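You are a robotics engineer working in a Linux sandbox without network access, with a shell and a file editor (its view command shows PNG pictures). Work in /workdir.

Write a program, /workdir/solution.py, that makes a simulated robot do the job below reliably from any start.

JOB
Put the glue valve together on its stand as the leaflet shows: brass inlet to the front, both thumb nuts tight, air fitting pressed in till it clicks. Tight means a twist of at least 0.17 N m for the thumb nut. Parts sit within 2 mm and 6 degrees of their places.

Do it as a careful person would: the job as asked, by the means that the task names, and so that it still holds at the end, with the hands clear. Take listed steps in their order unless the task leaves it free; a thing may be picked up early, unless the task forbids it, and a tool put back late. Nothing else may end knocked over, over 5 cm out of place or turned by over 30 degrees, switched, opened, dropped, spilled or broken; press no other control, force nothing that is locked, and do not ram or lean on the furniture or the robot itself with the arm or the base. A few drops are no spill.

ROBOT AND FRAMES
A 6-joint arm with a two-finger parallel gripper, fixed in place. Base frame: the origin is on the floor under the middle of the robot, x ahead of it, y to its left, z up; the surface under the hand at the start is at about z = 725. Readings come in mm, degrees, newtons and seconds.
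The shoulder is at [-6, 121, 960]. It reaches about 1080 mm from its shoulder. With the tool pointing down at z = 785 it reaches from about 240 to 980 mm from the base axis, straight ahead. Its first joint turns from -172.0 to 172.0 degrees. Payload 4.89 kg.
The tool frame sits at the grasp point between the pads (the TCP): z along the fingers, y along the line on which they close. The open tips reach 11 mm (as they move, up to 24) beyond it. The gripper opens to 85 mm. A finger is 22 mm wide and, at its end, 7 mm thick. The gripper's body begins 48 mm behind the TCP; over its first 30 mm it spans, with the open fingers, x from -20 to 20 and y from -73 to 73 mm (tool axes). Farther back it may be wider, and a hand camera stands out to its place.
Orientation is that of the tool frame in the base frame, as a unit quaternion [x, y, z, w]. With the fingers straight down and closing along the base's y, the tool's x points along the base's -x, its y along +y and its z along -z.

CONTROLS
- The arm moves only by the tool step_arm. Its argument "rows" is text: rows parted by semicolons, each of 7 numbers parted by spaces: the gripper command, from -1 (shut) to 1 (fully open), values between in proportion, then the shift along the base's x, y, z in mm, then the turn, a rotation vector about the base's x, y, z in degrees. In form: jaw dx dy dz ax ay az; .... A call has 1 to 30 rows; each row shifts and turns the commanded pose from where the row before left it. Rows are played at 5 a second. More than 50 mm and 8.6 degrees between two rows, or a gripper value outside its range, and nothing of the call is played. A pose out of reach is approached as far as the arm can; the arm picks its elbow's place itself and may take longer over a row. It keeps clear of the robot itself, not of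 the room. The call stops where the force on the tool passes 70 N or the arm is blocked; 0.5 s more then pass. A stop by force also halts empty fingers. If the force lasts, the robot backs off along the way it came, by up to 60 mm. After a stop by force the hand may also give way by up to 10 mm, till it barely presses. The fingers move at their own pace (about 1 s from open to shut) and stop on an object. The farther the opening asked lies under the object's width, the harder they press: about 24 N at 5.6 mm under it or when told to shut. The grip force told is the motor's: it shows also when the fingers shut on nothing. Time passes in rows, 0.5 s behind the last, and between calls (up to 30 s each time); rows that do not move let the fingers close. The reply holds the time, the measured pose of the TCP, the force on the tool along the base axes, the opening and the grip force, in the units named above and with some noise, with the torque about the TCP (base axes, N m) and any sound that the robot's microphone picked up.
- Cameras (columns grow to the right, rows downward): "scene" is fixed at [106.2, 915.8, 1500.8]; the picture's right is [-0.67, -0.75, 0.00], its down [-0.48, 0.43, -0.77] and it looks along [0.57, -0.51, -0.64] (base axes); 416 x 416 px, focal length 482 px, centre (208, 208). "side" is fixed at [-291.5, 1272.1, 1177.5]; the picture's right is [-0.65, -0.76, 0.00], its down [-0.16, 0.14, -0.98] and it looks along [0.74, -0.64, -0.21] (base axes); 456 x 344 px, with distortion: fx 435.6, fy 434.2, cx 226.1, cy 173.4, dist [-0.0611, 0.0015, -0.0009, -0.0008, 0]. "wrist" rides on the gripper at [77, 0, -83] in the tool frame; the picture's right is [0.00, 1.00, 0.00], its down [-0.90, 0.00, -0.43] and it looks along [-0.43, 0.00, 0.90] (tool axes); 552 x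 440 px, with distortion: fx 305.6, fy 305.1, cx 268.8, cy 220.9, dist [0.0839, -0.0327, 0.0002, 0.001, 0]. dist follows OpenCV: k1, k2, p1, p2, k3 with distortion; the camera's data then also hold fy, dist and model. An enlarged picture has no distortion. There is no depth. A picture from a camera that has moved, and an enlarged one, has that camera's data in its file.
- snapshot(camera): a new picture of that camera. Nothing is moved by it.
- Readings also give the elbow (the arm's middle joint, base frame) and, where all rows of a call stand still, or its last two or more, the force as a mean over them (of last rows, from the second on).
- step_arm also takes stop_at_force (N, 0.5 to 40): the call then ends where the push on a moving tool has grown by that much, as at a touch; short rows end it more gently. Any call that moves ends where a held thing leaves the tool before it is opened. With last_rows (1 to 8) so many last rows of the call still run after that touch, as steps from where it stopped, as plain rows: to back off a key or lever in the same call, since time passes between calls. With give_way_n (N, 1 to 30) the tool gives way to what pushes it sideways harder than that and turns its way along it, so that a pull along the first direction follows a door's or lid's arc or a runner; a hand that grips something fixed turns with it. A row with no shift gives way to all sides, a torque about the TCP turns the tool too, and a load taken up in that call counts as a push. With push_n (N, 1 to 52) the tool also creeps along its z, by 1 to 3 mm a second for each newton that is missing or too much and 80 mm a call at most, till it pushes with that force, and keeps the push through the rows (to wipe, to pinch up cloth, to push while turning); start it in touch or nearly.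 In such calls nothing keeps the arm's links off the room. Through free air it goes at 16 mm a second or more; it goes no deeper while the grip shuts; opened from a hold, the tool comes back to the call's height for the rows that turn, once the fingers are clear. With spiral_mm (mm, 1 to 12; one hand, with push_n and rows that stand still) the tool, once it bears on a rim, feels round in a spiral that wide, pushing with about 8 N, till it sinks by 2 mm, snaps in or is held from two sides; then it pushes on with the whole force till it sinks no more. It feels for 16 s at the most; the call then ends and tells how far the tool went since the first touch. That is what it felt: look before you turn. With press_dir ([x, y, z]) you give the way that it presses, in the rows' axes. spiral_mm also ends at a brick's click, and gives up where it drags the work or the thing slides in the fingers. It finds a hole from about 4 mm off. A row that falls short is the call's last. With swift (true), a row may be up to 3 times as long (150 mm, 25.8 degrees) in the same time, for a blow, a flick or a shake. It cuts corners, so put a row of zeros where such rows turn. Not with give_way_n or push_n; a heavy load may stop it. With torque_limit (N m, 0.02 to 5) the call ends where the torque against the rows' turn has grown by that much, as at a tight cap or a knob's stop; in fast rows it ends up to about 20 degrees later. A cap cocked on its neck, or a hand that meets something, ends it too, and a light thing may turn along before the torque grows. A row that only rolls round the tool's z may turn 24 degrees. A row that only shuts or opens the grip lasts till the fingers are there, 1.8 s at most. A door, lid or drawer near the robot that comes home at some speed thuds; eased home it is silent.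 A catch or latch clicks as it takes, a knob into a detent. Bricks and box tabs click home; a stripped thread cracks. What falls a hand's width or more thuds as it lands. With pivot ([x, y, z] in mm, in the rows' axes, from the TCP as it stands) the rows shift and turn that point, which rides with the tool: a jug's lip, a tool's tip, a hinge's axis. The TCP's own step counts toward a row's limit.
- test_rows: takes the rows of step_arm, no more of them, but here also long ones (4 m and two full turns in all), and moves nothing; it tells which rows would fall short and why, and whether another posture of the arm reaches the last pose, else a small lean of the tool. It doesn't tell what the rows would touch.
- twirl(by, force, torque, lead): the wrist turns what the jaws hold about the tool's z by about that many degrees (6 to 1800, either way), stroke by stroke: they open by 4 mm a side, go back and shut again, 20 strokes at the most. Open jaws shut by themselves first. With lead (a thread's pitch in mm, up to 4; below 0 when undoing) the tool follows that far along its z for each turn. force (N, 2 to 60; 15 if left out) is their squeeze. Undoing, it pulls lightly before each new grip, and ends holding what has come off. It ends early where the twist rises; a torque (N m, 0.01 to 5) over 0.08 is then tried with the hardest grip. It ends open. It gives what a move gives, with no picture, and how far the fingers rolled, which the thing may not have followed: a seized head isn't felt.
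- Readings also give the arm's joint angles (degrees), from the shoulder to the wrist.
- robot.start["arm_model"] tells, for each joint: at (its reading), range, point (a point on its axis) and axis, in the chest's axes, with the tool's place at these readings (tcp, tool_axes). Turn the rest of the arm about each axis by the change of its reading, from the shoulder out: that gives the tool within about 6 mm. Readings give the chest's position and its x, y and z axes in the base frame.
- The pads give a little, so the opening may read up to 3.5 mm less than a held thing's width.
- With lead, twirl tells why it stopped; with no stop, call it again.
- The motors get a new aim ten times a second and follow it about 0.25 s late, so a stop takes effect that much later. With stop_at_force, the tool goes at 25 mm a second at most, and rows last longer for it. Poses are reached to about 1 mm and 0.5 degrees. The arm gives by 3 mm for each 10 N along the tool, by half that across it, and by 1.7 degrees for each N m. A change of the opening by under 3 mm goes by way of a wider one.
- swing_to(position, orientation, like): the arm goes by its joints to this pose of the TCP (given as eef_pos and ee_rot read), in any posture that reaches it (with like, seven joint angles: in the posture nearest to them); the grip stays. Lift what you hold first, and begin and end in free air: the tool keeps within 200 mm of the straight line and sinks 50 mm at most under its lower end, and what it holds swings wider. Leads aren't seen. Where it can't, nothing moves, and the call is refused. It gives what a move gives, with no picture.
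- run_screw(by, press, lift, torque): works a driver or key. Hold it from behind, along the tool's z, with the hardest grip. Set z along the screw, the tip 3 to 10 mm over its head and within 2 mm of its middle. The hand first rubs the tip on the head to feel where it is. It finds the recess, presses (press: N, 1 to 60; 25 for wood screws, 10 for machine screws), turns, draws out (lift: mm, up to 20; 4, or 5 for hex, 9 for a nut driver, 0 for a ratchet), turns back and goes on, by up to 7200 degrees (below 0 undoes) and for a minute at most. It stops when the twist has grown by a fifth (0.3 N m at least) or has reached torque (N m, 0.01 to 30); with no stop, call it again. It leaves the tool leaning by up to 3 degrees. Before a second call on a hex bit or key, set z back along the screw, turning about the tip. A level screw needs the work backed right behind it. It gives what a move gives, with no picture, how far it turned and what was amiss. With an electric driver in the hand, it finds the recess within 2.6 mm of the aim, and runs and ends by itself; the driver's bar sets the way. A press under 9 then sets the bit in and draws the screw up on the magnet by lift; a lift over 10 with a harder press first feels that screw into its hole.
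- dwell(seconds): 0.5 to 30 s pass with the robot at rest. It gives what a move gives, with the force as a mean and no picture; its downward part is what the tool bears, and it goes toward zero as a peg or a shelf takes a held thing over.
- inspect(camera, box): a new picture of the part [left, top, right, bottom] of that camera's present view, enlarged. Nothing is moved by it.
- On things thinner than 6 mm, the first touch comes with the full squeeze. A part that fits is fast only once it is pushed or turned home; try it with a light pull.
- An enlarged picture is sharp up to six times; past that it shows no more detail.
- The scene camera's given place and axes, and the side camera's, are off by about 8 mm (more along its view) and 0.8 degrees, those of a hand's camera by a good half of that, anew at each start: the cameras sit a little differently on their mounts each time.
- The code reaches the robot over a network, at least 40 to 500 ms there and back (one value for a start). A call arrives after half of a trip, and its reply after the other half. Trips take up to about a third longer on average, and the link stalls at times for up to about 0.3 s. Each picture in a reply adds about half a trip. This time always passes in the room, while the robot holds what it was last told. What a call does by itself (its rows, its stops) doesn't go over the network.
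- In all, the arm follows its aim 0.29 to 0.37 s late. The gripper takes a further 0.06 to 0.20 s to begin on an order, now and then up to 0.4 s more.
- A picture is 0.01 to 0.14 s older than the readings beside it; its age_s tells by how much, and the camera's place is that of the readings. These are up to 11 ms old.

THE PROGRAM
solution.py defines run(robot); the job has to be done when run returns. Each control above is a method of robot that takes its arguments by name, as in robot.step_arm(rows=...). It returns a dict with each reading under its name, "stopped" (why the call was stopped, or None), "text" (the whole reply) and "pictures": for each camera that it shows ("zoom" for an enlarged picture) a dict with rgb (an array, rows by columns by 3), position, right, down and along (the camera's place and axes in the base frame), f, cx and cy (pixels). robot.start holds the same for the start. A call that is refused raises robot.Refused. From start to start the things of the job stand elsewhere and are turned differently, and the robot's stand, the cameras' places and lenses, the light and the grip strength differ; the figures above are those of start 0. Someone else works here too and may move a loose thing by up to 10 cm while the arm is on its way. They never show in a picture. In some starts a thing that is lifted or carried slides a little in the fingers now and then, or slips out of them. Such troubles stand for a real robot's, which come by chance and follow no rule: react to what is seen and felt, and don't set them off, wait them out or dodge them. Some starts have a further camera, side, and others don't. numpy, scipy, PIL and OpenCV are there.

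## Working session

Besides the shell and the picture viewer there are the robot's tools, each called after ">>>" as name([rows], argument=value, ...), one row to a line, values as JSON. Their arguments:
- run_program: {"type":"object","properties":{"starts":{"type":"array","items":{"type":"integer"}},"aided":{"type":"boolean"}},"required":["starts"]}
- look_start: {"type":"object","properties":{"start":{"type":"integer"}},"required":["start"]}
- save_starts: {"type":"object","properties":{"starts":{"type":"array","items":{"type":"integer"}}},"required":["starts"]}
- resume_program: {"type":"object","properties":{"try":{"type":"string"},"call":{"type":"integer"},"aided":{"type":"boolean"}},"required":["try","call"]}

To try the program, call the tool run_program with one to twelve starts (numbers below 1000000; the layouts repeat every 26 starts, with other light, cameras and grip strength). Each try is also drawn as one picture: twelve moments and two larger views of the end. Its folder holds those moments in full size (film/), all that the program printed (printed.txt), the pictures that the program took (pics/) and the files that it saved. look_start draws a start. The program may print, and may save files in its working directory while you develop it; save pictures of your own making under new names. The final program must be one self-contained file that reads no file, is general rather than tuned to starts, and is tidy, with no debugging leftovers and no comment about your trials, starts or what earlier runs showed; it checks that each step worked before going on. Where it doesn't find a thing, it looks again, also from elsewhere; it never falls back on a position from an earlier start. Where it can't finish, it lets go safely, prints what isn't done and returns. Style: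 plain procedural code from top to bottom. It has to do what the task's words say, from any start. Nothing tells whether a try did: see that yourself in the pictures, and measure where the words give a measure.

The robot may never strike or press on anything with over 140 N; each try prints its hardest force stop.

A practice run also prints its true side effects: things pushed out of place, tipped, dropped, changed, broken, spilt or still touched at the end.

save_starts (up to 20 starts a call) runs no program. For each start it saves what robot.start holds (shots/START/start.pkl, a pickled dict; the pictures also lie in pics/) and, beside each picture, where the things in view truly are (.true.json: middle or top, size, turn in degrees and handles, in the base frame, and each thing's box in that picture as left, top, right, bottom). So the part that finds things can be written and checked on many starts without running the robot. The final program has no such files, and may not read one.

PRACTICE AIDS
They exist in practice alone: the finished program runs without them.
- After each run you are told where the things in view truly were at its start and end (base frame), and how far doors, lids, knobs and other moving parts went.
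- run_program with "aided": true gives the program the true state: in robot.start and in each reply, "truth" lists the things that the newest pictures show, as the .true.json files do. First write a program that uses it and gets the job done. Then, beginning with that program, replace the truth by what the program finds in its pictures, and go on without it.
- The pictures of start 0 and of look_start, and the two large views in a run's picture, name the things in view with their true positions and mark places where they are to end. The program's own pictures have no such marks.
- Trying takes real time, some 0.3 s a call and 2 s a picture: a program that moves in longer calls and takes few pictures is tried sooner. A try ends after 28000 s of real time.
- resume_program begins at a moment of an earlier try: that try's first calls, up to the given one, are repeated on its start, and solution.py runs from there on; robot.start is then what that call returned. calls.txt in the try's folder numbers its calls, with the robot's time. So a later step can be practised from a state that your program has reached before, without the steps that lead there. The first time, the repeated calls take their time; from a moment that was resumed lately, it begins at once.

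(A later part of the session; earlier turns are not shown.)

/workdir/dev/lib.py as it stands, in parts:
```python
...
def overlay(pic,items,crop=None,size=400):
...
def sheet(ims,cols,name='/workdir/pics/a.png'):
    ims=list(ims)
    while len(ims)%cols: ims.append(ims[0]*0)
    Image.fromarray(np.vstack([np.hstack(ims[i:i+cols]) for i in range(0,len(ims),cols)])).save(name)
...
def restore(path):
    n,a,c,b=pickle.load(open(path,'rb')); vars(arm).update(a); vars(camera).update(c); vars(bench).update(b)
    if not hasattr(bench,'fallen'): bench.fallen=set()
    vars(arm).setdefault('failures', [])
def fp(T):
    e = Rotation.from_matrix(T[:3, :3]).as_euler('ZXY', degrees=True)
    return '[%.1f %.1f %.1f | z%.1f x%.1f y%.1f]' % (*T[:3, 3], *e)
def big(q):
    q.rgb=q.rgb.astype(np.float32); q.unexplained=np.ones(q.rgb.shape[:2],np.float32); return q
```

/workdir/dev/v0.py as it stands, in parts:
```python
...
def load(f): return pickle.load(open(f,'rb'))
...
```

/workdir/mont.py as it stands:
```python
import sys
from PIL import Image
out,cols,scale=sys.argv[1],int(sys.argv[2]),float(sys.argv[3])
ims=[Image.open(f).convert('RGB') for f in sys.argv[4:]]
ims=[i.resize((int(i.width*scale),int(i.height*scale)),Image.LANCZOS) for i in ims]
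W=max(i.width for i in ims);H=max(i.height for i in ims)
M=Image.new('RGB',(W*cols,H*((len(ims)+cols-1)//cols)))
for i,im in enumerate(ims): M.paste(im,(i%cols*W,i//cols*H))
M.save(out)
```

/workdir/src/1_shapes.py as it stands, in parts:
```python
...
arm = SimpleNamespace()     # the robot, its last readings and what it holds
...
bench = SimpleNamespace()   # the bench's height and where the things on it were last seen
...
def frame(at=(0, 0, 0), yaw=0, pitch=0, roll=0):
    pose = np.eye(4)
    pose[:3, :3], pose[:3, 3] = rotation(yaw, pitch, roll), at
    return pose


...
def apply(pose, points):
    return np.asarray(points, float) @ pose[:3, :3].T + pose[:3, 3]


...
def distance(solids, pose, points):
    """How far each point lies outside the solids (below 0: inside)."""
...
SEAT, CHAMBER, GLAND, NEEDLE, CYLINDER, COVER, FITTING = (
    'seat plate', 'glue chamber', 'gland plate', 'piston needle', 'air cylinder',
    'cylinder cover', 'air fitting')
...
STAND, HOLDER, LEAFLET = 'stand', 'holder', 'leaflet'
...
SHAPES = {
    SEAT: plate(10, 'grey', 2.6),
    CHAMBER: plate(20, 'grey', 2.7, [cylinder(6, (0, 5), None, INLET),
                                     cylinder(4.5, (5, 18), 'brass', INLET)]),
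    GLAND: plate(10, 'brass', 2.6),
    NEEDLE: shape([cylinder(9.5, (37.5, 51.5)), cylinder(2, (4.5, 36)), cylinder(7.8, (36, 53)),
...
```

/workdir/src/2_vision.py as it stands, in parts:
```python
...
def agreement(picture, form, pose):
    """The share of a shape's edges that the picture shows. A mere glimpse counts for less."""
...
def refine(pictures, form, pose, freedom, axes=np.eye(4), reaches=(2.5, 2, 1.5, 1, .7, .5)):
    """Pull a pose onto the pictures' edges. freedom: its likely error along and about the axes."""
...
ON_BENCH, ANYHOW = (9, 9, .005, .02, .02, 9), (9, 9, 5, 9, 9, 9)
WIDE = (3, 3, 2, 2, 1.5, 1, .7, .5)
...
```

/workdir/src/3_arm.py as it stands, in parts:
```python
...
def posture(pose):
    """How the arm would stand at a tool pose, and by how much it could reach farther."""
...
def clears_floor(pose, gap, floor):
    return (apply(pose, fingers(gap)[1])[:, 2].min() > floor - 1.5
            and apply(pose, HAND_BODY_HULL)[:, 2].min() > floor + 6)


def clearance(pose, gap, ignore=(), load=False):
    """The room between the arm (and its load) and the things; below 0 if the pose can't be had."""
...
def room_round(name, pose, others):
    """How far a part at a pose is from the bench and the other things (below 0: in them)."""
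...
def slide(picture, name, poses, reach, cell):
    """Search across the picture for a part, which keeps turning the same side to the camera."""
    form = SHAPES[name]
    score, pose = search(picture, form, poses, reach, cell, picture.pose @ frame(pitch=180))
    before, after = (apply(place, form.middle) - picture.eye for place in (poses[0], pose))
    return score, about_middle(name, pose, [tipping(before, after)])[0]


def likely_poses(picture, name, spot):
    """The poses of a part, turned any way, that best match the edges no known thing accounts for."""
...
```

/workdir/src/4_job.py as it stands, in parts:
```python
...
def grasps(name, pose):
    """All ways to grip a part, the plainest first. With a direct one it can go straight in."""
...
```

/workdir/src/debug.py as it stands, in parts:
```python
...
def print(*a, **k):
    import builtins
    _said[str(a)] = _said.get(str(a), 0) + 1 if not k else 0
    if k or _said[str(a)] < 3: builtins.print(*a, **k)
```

>>> run_program(starts=[16,18,20,21], aided=true)

```text
start 16: the program ran to its end; ended at 729 s after 383 calls; force stops 0; side effects: none; picture: runs/028_start16/film.png
truly, at the start (base frame, mm): seat plate middle [526.0, 325.0, 730.0], turned -27.0 degrees; glue chamber middle [660.0, 419.0, 735.0], turned -115.0 degrees; gland plate middle [717.0, 593.0, 730.0], turned 123.0 degrees; air cylinder middle [572.0, 142.0, 736.0], turned -114.0 degrees; cylinder cover middle [651.0, 1.0, 730.0], turned -114.0 degrees; piston needle middle [729.0, 51.0, 734.0], turned -63.0 degrees; thumb nut middle [577.0, 622.0, 733.0], turned 7.0 degrees; thumb nut middle [576.0, 460.0, 733.0], turned 47.0 degrees; air fitting middle [710.0, 150.0, 774.0], turned 0.0 degrees
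truly, at the end (base frame, mm): seat plate middle [669.0, 289.0, 766.0], turned 90.0 degrees; glue chamber middle [661.0, 290.0, 781.0], turned 90.0 degrees; gland plate middle [670.0, 291.0, 796.0], turned 90.0 degrees; air cylinder middle [572.0, 142.0, 736.0], turned -114.0 degrees; cylinder cover middle [651.0, 1.0, 730.0], turned -114.0 degrees; piston needle middle [821.0, 354.0, 735.0], turned -175.0 degrees; thumb nut middle [577.0, 622.0, 733.0], turned 7.0 degrees; thumb nut middle [576.0, 460.0, 733.0], turned 47.0 degrees; air fitting middle [710.0, 150.0, 774.0], turned 0.0 degrees; leaflet middle [924.0, 329.0, 858.0], turned -92.0 degrees
Setback: the seat plate left the fingers.
Setback: the glue chamber left the fingers.
Setback: the gland plate left the fingers.
Setback: the gland plate left the fingers.
Setback: the piston needle left the fingers.
Setback: the piston needle cannot be gripped where it lies.
Setback: the piston needle cannot be gripped where it lies.
Stopped, as there were too many setbacks. Not done: piston needle, air cylinder, cylinder cover, first thumb nut, second thumb nut, air fitting

start 18: the program ran to its end; ended at 730 s after 364 calls; force stops 0; side effects: none; picture: runs/028_start18/film.png
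truly, at the start (base frame, mm): seat plate middle [796.0, 389.0, 730.0], turned 80.0 degrees; glue chamber middle [466.0, 431.0, 735.0], turned -99.0 degrees; gland plate middle [747.0, 553.0, 730.0], turned -47.0 degrees; air cylinder middle [757.0, 285.0, 736.0], turned -71.0 degrees; cylinder cover middle [429.0, 159.0, 730.0], turned -132.0 degrees; piston needle middle [552.0, 337.0, 734.0], turned -20.0 degrees; thumb nut middle [671.0, 614.0, 733.0], turned 7.0 degrees; thumb nut middle [591.0, 487.0, 733.0], turned -25.0 degrees; air fitting middle [710.0, 200.0, 774.0], turned 0.0 degrees
truly, at the end (base frame, mm): seat plate middle [675.0, 339.0, 841.0], turned 79.0 degrees; glue chamber middle [466.0, 431.0, 735.0], turned -99.0 degrees; gland plate middle [747.0, 553.0, 730.0], turned -47.0 degrees; air cylinder middle [757.0, 285.0, 736.0], turned -71.0 degrees; cylinder cover middle [429.0, 159.0, 730.0], turned -132.0 degrees; piston needle middle [552.0, 337.0, 734.0], turned -20.0 degrees; thumb nut middle [671.0, 614.0, 733.0], turned 7.0 degrees; thumb nut middle [591.0, 487.0, 733.0], turned -25.0 degrees; air fitting middle [710.0, 200.0, 774.0], turned 0.0 degrees
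Setback: the seat plate left the fingers.
Stopped, as the seat plate was not found. Not done: seat plate, glue chamber, gland plate, piston needle, air cylinder, cylinder cover, first thumb nut, second thumb nut, air fitting

start 20: the program ran to its end; ended at 1829 s after 768 calls; force stops 0; side effects: none; picture: runs/028_start20/film.png
truly, at the start (base frame, mm): seat plate middle [526.0, 450.0, 730.0], turned 49.0 degrees; glue chamber middle [716.0, 613.0, 735.0], turned -74.0 degrees; gland plate middle [723.0, 361.0, 730.0], turned 72.0 degrees; air cylinder middle [717.0, 7.0, 736.0], turned -33.0 degrees; cylinder cover middle [595.0, 244.0, 730.0], turned -84.0 degrees; piston needle middle [513.0, 252.0, 734.0], turned -123.0 degrees; thumb nut middle [699.0, 514.0, 733.0], turned -64.0 degrees; thumb nut middle [678.0, 432.0, 733.0], turned 1.0 degrees; air fitting middle [760.0, 100.0, 774.0], turned 0.0 degrees
truly, at the end (base frame, mm): seat plate middle [720.0, 241.0, 766.0], turned 90.0 degrees; glue chamber middle [711.0, 239.0, 781.0], turned -89.0 degrees; gland plate middle [720.0, 240.0, 796.0], turned -90.0 degrees; air cylinder middle [720.0, 240.0, 812.0], turned 90.0 degrees; cylinder cover middle [720.0, 240.0, 828.0], turned -90.0 degrees; piston needle middle [720.0, 240.0, 791.0], turned 11.0 degrees; thumb nut middle [720.0, 266.0, 841.0], turned 84.0 degrees; thumb nut middle [720.0, 214.0, 841.0], turned -50.0 degrees; air fitting middle [716.0, 135.0, 732.0], turned 94.0 degrees; leaflet middle [975.0, 289.0, 858.0], turned -87.0 degrees
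Setback: the seat plate left the fingers.
Setback: the glue chamber left the fingers.
Setback: the gland plate left the fingers.
Setback: the piston needle left the fingers.
Setback: the air cylinder left the fingers.
Setback: the air cylinder left the fingers.
Setback: the cylinder cover left the fingers.
Setback: the first thumb nut left the fingers.
Setback: the first thumb nut left the fingers.
Setback: the second thumb nut left the fingers.
Setback: the air fitting left the fingers.
Setback: the air fitting cannot be gripped where it lies.
Setback: the air fitting cannot be gripped where it lies.
Stopped, as there were too many setbacks. Not done: air fitting

start 21: the program ran to its end; ended at 2418 s after 1034 calls; force stops 0; side effects: valve cover was dropped, not set down; valve cylinder was dropped, not set down; valve chamber was dropped, not set down; picture: runs/028_start21/film.png
truly, at the start (base frame, mm): seat plate middle [537.0, 658.0, 730.0], turned 42.0 degrees; glue chamber middle [656.0, 429.0, 735.0], turned 81.0 degrees; gland plate middle [789.0, 406.0, 730.0], turned -50.0 degrees; air cylinder middle [818.0, 49.0, 736.0], turned 135.0 degrees; cylinder cover middle [543.0, 423.0, 730.0], turned -93.0 degrees; piston needle middle [579.0, 203.0, 734.0], turned -172.0 degrees; thumb nut middle [736.0, 551.0, 733.0], turned 40.0 degrees; thumb nut middle [529.0, 549.0, 733.0], turned 18.0 degrees; air fitting middle [760.0, 200.0, 774.0], turned 0.0 degrees
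truly, at the end (base frame, mm): seat plate middle [721.0, 340.0, 766.0], turned 90.0 degrees; glue chamber middle [711.0, 340.0, 781.0], turned -90.0 degrees; gland plate middle [720.0, 341.0, 796.0], turned -90.0 degrees; air cylinder middle [720.0, 340.0, 812.0], turned -90.0 degrees; cylinder cover middle [720.0, 340.0, 828.0], turned -90.0 degrees; piston needle middle [720.0, 340.0, 791.0], turned -35.0 degrees; thumb nut middle [720.0, 314.0, 841.0], turned -50.0 degrees; thumb nut middle [720.0, 366.0, 841.0], turned 49.0 degrees; air fitting middle [725.0, 317.0, 867.0], turned 62.0 degrees
Setback: the seat plate left the fingers.
Setback: the glue chamber left the fingers.
Setback: the gland plate left the fingers.
Setback: the piston needle left the fingers.
Setback: the air cylinder left the fingers.
Setback: the cylinder cover left the fingers.
Setback: the first thumb nut has moved.
Setback: the first thumb nut left the fingers.
Setback: the second thumb nut left the fingers.
Setback: the second thumb nut cannot be gripped where it lies.
Setback: the second thumb nut cannot be gripped where it lies.
Setback: the air fitting left the fingers.
Stopped, as the air fitting was not found. Not done: air fitting
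```

```bash
cd /workdir; tail -qn1 runs/028*/log.txt; grep -c leant runs/028*/log.txt; ls runs/028_start18/*.pkl runs/028_start21/tum*.pkl | tr '\n' ' '; for r in 16 20 21; do echo; echo == $r; grep "DROP\|find_tumbled\|!!\|best_grasp\|measure (" runs/028_start$r/log.txt | sed 's/^ *//; s/ (.*) = grasp/ /; s/^measure (.*) = /m/; s/^find_tumbled (.*) = /T/; s/!! .*left the fingers/L/; s/best_grasp .*\] w/G/; s/ gap.*direct=/:/; s/ cost.*//; s/!! pick_up.*cannot.*/NOGRIP/; s/True/+/; s/False/-/; s/## DROP/\n/' | tr '\n' ' ' | sed 's/   */\n/g'; done
```

```text
end cpu 135.704051155
end cpu 295.030979467
end cpu 213.964424774
end cpu 271.414538761
runs/028_start16/log.txt:0
runs/028_start18/log.txt:0
runs/028_start20/log.txt:0
runs/028_start21/log.txt:0
runs/028_start18/sight108.pkl runs/028_start18/sight171.pkl runs/028_start18/sight240.pkl runs/028_start18/sight363.pkl runs/028_start18/sight79.pkl runs/028_start18/state79.pkl runs/028_start18/state97.pkl runs/028_start18/tumble117.pkl runs/028_start18/tumble126.pkl runs/028_start18/tumble186.pkl runs/028_start18/tumble195.pkl runs/028_start18/tumble255.pkl runs/028_start18/tumble264.pkl runs/028_start18/tumble273.pkl runs/028_start18/tumble282.pkl runs/028_start18/tumble291.pkl runs/028_start18/tumble300.pkl runs/028_start18/tumble309.pkl runs/028_start18/tumble318.pkl runs/028_start21/tumble741.pkl runs/028_start21/tumble871.pkl runs/028_start21/tumble880.pkl runs/028_start21/tumble934.pkl runs/028_start21/tumble943.pkl 
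== 16
m+ G34.0:+
seat plate 104 L #96 m+ G34.0:+ m+ G34.0:+
glue chamber 77 L #150 m+ G34.0:+ m+ G34.0:+
gland plate 18 L #207 m+ G34.0:+ L #232 m+ G34.0:+ m+ G19.0:+
piston needle 64 L #290 m+ T+ best_grasp (piston needle) = None NOGRIP m+ best_grasp (piston needle) = None NOGRIP m+ best_grasp (piston needle) = None NOGRIP m+ best_grasp (piston needle) = None NOGRIP m+ best_grasp (piston needle) = None NOGRIP m+ best_grasp (piston needle) = None NOGRIP m+ best_grasp (piston needle) = None NOGRIP m+ best_grasp (piston needle) = None NOGRIP m+ best_grasp (piston needle) = None NOGRIP m+ best_grasp (piston needle) = None NOGRIP m+ best_grasp (piston needle) = None NOGRIP m+ best_grasp (piston needle) = None NOGRIP m+ best_grasp (piston needle) = None NOGRIP 
== 20
m+ G34.0:+
seat plate 142 L #95 m+ G34.0:+ m+ G34.0:+
glue chamber 26 L #150 m+ G34.0:+ m+ G34.0:+
gland plate 53 L #210 m+ G34.0:+ m+ G19.0:+
piston needle 80 L #266 m+ G19.0:+ m+ G34.0:+
air cylinder 22 L #324 m+ G74.0:- m+ G34.0:+ L #373 m+ G34.0:+ m+ G34.0:+
cylinder cover 64 L #429 m+ G74.0:- m+ G34.0:+ m+ G25.0:+
first thumb nut 188 L #501 m- m+ T+ G25.0:+ L #531 m+ G25.0:+ m+ G25.0:+
second thumb nut 18 L #592 T- m+ T+ G25.0:+ m+ G15.4:+
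air fitting 57 L #682 m+ best_grasp (air fitting) = None NOGRIP m+ best_grasp (air fitting) = None NOGRIP m+ best_grasp (air fitting) = None NOGRIP m+ best_grasp (air fitting) = None NOGRIP m+ best_grasp (air fitting) = None NOGRIP m+ best_grasp (air fitting) = None NOGRIP m+ best_grasp (air fitting) = None NOGRIP m+ best_grasp (air fitting) = None NOGRIP m+ best_grasp (air fitting) = None NOGRIP m+ best_grasp (air fitting) = None NOGRIP m+ best_grasp (air fitting) = None NOGRIP m+ best_grasp (air fitting) = None NOGRIP m+ best_grasp (air fitting) = None NOGRIP 
== 21
m+ G34.0:+
seat plate 72 L #99 m+ G34.0:+ m+ G34.0:+
glue chamber 126 L #153 m+ G34.0:+ m+ G74.0:- m+ G34.0:+
gland plate 2 L #237 m+ G74.0:- m+ G34.0:+ m+ G19.0:+
piston needle 77 L #327 m+ G19.0:+ m+ G34.0:+
air cylinder 18 L #380 m+ G74.0:- m+ G34.0:+ m+ G34.0:+
cylinder cover 87 L #469 m+ G74.0:- m+ G34.0:+ m+ G25.0:+ !! last_look: the first thumb nut has moved #540 m- m+ G25.0:+
first thumb nut 12 L #567 m+ G25.0:- m+ G25.0:+ m+ G25.0:+
second thumb nut 43 L #667 m+ best_grasp (second thumb nut) = None NOGRIP m+ best_grasp (second thumb nut) = None NOGRIP m+ best_grasp (second thumb nut) = None NOGRIP m+ G25.0:- m- m- m+ T+ G25.0:- m+ G25.0:- m+ G25.0:+ m+ G15.4:+
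air fitting 27 L #857 T- T- T- T- 
```

```bash
cd /workdir && cat > dev/tum.py <<'EOF'
exec(open('/workdir/dev/lib.py').read())
ims=[]
for f in sys.argv[1:]:
    name,spot,pics,c,b,T=pickle.load(open(f,'rb')); vars(camera).update(c); vars(bench).update(b); pics=[big(q) for q in pics]; form=SHAPES[name]
    t0=time.time()
    for q in pics: q.likely=likely_poses(q,name,spot)
    fits=[]
    for first, second in permutations(pics, 2):
        for pose in first.likely:
            sight = apply(pose, form.middle) - first.eye
            cross_sight = apply(slide(second, name, [pose], 30, 1)[1], form.middle) - second.eye
            stretch = np.linalg.lstsq(np.c_[sight, -cross_sight], second.eye - first.eye, rcond=None)[0][0]
            score, pose = refine(pics, form, frame((stretch - 1) * sight) @ pose, ANYHOW, reaches=WIDE)
            fits.append((score,pose))
    fits.sort(key=lambda f:-f[0]); print(f,name,spot.round(),round(time.time()-t0))
    for s,p in fits[:4]: print('  %.2f'%s,apply(p,form.middle).round(),fp(p),'room %.1f'%room_round(name,p,bench.at))
    ims+=[overlay(q,[(name,fits[0][1],'%.2f'%agreement(q,form,fits[0][1]))],(spot,90),360) for q in pics]
sheet(ims,3)
EOF
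python3 dev/tum.py runs/028_start18/tumble117.pkl runs/028_start21/tumble871.pkl
```

```text
runs/028_start18/tumble117.pkl seat plate [707. 355. 750.] 27
  0.41 [690. 341. 751.] [694.8 339.8 750.4 | z169.7 x-7.5 y85.4] room -7.2
  0.29 [691. 340. 760.] [695.4 338.8 759.2 | z-15.0 x52.7 y-83.1] room -6.7
  0.29 [710. 339. 715.] [714.7 338.8 714.2 | z1.1 x-3.5 y-76.7] room -29.7
  0.27 [708. 342. 750.] [703.1 342.4 749.8 | z-12.8 x85.8 y103.3] room -13.7
runs/028_start21/tumble871.pkl air fitting [737. 279. 750.] 14
  0.12 [701. 256. 786.] [704.8 265.6 800.4 | z125.6 x29.6 y-161.6] room 17.8
  0.12 [682. 214. 722.] [685.7 198.2 713.8 | z129.0 x39.8 y51.7] room -14.0
  0.08 [704. 261. 791.] [701.4 252.0 775.4 | z66.8 x-5.1 y31.6] room 26.0
  0.07 [701. 260. 789.] [699.9 248.0 776.1 | z119.3 x27.3 y33.6] room 24.6
```

View /workdir/pics/a.png

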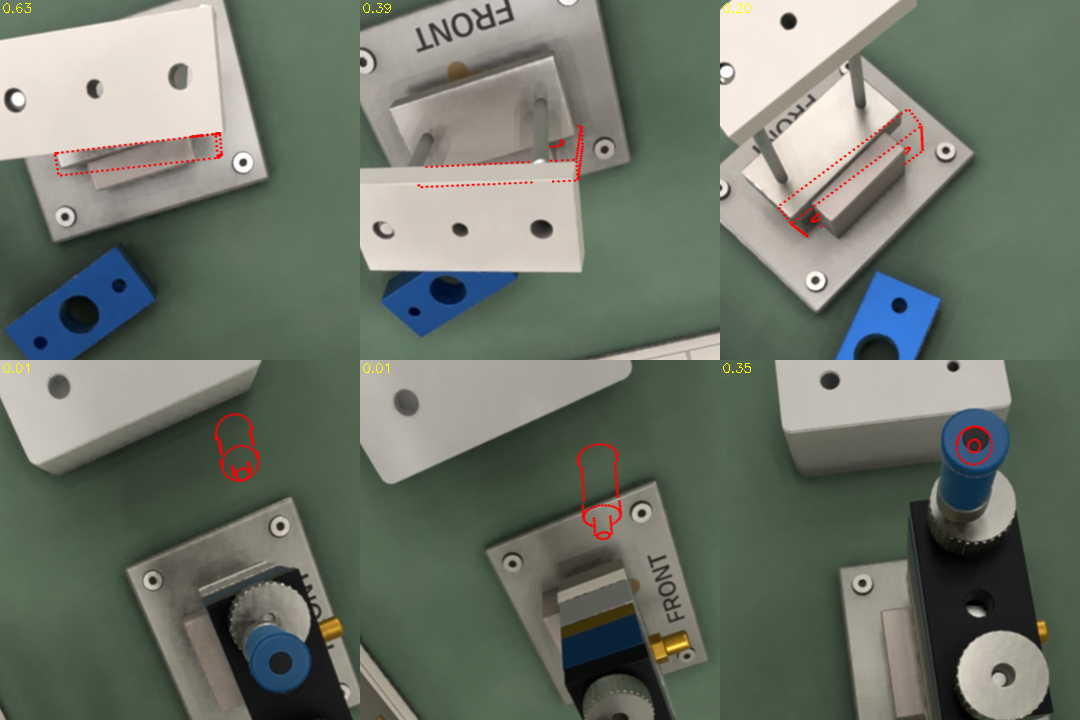

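```bash
cd /workdir && python3 dev/tum.py runs/028_start18/tumble126.pkl runs/028_start21/tumble880.pkl; grep -v '^      #' runs/028_start21/log.txt | sed -n '/DROP second/,/put_nut/p' | grep -v "^> \|measure" | cut -c1-150
```

```text
runs/028_start18/tumble126.pkl seat plate [672. 340. 798.] 22
  0.57 [676. 227. 750.] [675.5 231.4 748.7 | z90.0 x0.4 y-76.5] room -8.2
  0.57 [683. 227. 750.] [683.0 221.7 751.0 | z90.1 x0.1 y103.5] room -8.2
  0.47 [684. 223. 736.] [684.0 218.5 738.0 | z-89.8 x0.1 y-108.4] room -8.6
  0.44 [678. 216. 728.] [677.6 211.7 730.1 | z86.3 x9.9 y111.1] room -20.3
runs/028_start21/tumble880.pkl air fitting [720. 314. 856.] 11
  0.77 [725. 318. 867.] [725.0 317.8 849.3 | z-73.3 x1.1 y0.7] room 8.7
  0.77 [725. 317. 868.] [724.9 317.4 849.5 | z-72.5 x0.8 y0.1] room 8.9
  0.77 [725. 317. 868.] [724.9 317.4 849.5 | z-72.5 x0.8 y0.1] room 8.9
  0.77 [725. 318. 867.] [725.1 318.2 849.2 | z-73.3 x1.4 y1.3] room 8.6
## DROP second thumb nut 43
!! put_nut: the second thumb nut left the fingers #667
```

View /workdir/pics/a.png

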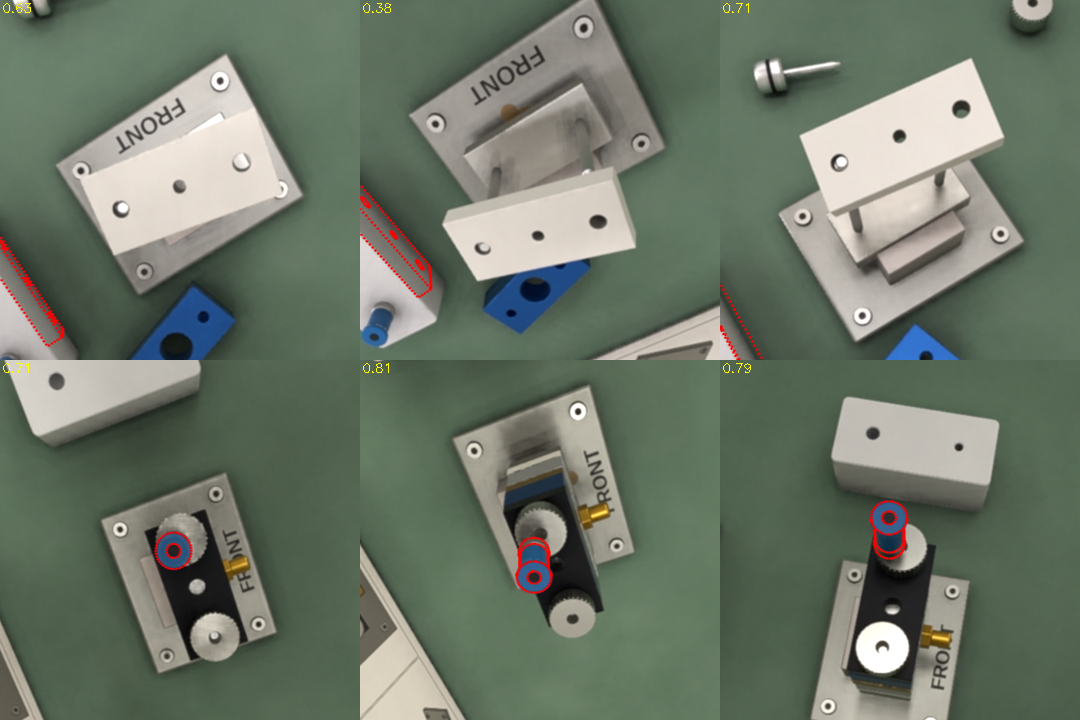

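```bash
cd /workdir && grep -v '^      #' runs/028_start21/log.txt | sed -n '/DROP second/,/> put_nut/p' | grep -v "^> adv\|measure\|nut 1 \|> pick" | cut -c1-150; cat > /tmp/t1.py <<'EOF'
exec(open('/workdir/dev/lib.py').read())
last=lambda r: max(glob.glob(f'/workdir/runs/{r}/state*.pkl'),key=lambda f:int(f.split('state')[1][:-4]))
restore(last('028_start16')); arm.fingers={}
name=NEEDLE; pose=bench.at[name]; print(fp(pose),fp(bench.at[LEAFLET]), room_round(name,pose,[LEAFLET]), distance(SHAPES[LEAFLET].solids,bench.at[LEAFLET],apply(pose,SHAPES[name].hull)).min())
R=[]
for g in grasps(name,pose):
    gap=g.width+7; R.append((clearance(g.pose,gap,[name]),clears_floor(g.pose,g.width,bench.z),fp(g.pose),g.width,round(posture(g.pose).spare)))
R=[r for r in R if r[0]!=-1]; R.sort(key=lambda r:-r[0])
for r in R[:8]: print(r)
EOF
python3 /tmp/t1.py; n=$(ls runs/028_start16/o*.jpg | tail -1); m=$(ls runs/028_start20/o*.jpg | tail -1); python3 mont.py pics/a.png 4 1 $n $m $(grep -v '^      #' runs/028_start21/log.txt | sed -n '/DROP second/,/> put_nut/p' | grep "refine\|in hand" | grep -o ' o[0-9]* ' | tr -d ' o' | sed -n '4p;17p;18p;19p;21p;27p' | xargs printf 'runs/028_start21/o%03d.jpg\n')
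```

```text
## DROP second thumb nut 43
!! put_nut: the second thumb nut left the fingers #667
  sightings 1 ['second thumb nut'] -> ['second thumb nut']
    refine o132 #679 first thumb nut 2 (0.76,[682.3 295.5 725.0 | z11.9 x0.0 y-0.0]) moved 0.1
    refine o133 #679 first thumb nut 2 (0.83,[682.6 295.5 726.0 | z11.8 x0.2 y-0.4]) moved 1.0
  best_grasp (second thumb nut) = None
!! pick_up: the second thumb nut cannot be gripped where it lies #679
    refine o136 #685 first thumb nut 2 (0.69,[682.3 295.4 725.0 | z11.8 x0.0 y-0.0]) moved 0.6
    refine o137 #685 first thumb nut 2 (0.76,[683.0 295.4 726.1 | z11.8 x0.1 y-2.6]) moved 1.3
  best_grasp (second thumb nut) = None
!! pick_up: the second thumb nut cannot be gripped where it lies #685
    refine o140 #691 first thumb nut 2 (0.75,[682.3 295.5 725.0 | z11.7 x0.0 y-0.0]) moved 0.1
    refine o141 #691 first thumb nut 2 (0.84,[682.5 295.3 726.1 | z11.7 x0.1 y-0.2]) moved 1.1
  best_grasp (second thumb nut) = None
!! pick_up: the second thumb nut cannot be gripped where it lies #691
    refine o144 #697 first thumb nut 2 (0.72,[682.5 295.6 725.0 | z15.6 x0.0 y-0.0]) moved 0.5
    refine o145 #697 first thumb nut 2 (0.83,[682.9 295.6 726.0 | z15.6 x0.4 y-1.1]) moved 0.9
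  best_grasp (second thumb nut) = grasp[668.0 295.4 755.1 | z0.6 x0.0 y145.0] w25.0 gap41.0 direct=False cost70 spare357
  last_look (second thumb nut) = [1.1 -0.5 0.0 | z-0.0 x0.0 y0.0]
> lay_down () #708 cpu179
  in hand o147 [6.7 -0.2 32.0 | z-12.6 x-9.0 y-146.0] was [6.6 -0.3 33.8 | z-12.7 x-8.9 y-145.6] 0.42
    refine o150 #723 first thumb nut 2 (0.59,[573.1 311.1 725.0 | z23.7 x0.0 y-0.0]) moved 0.2
    refine o151 #723 first thumb nut 2 (0.73,[573.2 311.0 720.3 | z23.5 x-0.6 y-0.5]) moved 4.8
  sightings 1 ['second thumb nut'] -> ['second thumb nut']
    refine o154 #732 first thumb nut 2 (0.59,[573.0 311.0 725.0 | z-11.9 x0.0 y0.0]) moved 0.1
    refine o155 #732 first thumb nut 2 (0.74,[573.0 310.9 720.7 | z-12.1 x-0.3 y-0.2]) moved 4.3
    refine o158 #747 first thumb nut 2 (0.78,[573.1 310.9 740.4 | z4.2 x0.1 y179.9]) moved 0.4
    refine o159 #747 first thumb nut 2 (0.77,[573.1 310.9 740.4 | z5.0 x-0.7 y179.2]) moved 0.4
  find_tumbled (second thumb nut) = True
  best_grasp (second thumb nut) = grasp[560.9 306.6 751.9 | z19.2 x0.1 y144.8] w25.0 gap41.0 direct=False cost62 spare459
  last_look (second thumb nut) = [0.8 0.4 0.0 | z-0.0 x0.0 y0.0]
> lay_down () #755 cpu207
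  in hand o161 [-2.8 -0.2 15.4 | z12.7 x8.5 y33.8] was [-3.3 0.2 17.5 | z12.7 x8.5 y33.8] 0.70
    refine o164 #771 first thumb nut 2 (0.45,[574.9 318.0 737.5 | z89.1 x-15.0 y-90.0]) moved 0.8
    refine o165 #771 first thumb nut 2 (0.64,[575.0 318.3 738.4 | z89.9 x-15.0 y-90.3]) moved 1.1
  best_grasp (second thumb nut) = grasp[574.5 294.5 752.7 | z89.1 x0.0 y145.0] w25.0 gap41.0 direct=False cost62 spare396
  last_look (second thumb nut) = [0.4 0.0 0.0 | z-0.0 x0.0 y0.0]
> lay_down () #778 cpu209
  in hand o167 [-9.9 -0.1 25.8 | z-8.6 x12.1 y125.5] was [-10.4 -0.9 26.8 | z-8.9 x11.9 y126.1] 0.79
    refine o170 #794 first thumb nut 2 (0.80,[572.7 309.6 725.0 | z100.6 x-0.0 y-0.0]) moved 0.4
    refine o171 #794 first thumb nut 2 (0.82,[573.0 309.4 725.3 | z100.6 x-1.3 y0.7]) moved 0.8
  best_grasp (second thumb nut) = grasp[572.7 309.6 752.1 | z25.6 x0.0 y180.0] w25.0 gap41.0 direct=True cost0 spare330
  last_look (second thumb nut) = [-0.2 0.3 0.0 | z-0.0 x0.0 y0.0]
> put_nut (second thumb nut) #802 cpu211
[824.2 327.1 734.3 | z95.0 x-15.9 y89.7] [828.5 336.6 724.8 | z-3.0 x0.0 y0.0] -0.8421385427710675 -0.8421385427710675
(np.float64(-10.59850525845036), np.True_, '[811.1 357.0 752.5 | z94.9 x-30.0 y-168.3]', np.float64(4.0), 172)
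(np.float64(-10.59850525845036), np.True_, '[811.1 357.0 752.5 | z-85.1 x30.0 y168.3]', np.float64(4.0), 172)
(np.float64(-10.639099863961121), np.True_, '[810.6 359.6 753.0 | z94.9 x-30.0 y-156.3]', np.float64(4.0), 145)
(np.float64(-10.639099863961121), np.True_, '[810.6 359.6 753.0 | z-85.1 x30.0 y156.3]', np.float64(4.0), 145)
(np.float64(-10.676994551078792), np.True_, '[810.5 360.9 752.9 | z94.9 x-30.0 y-150.3]', np.float64(4.0), 129)
(np.float64(-10.676994551078792), np.True_, '[810.5 360.9 752.9 | z-85.1 x30.0 y150.3]', np.float64(4.0), 129)
(np.float64(-10.717166031310626), np.True_, '[810.6 361.9 752.6 | z94.9 x-30.0 y-145.3]', np.float64(4.0), 115)
(np.float64(-10.717166031310626), np.True_, '[810.6 361.9 752.6 | z-85.1 x30.0 y145.3]', np.float64(4.0), 115)
```

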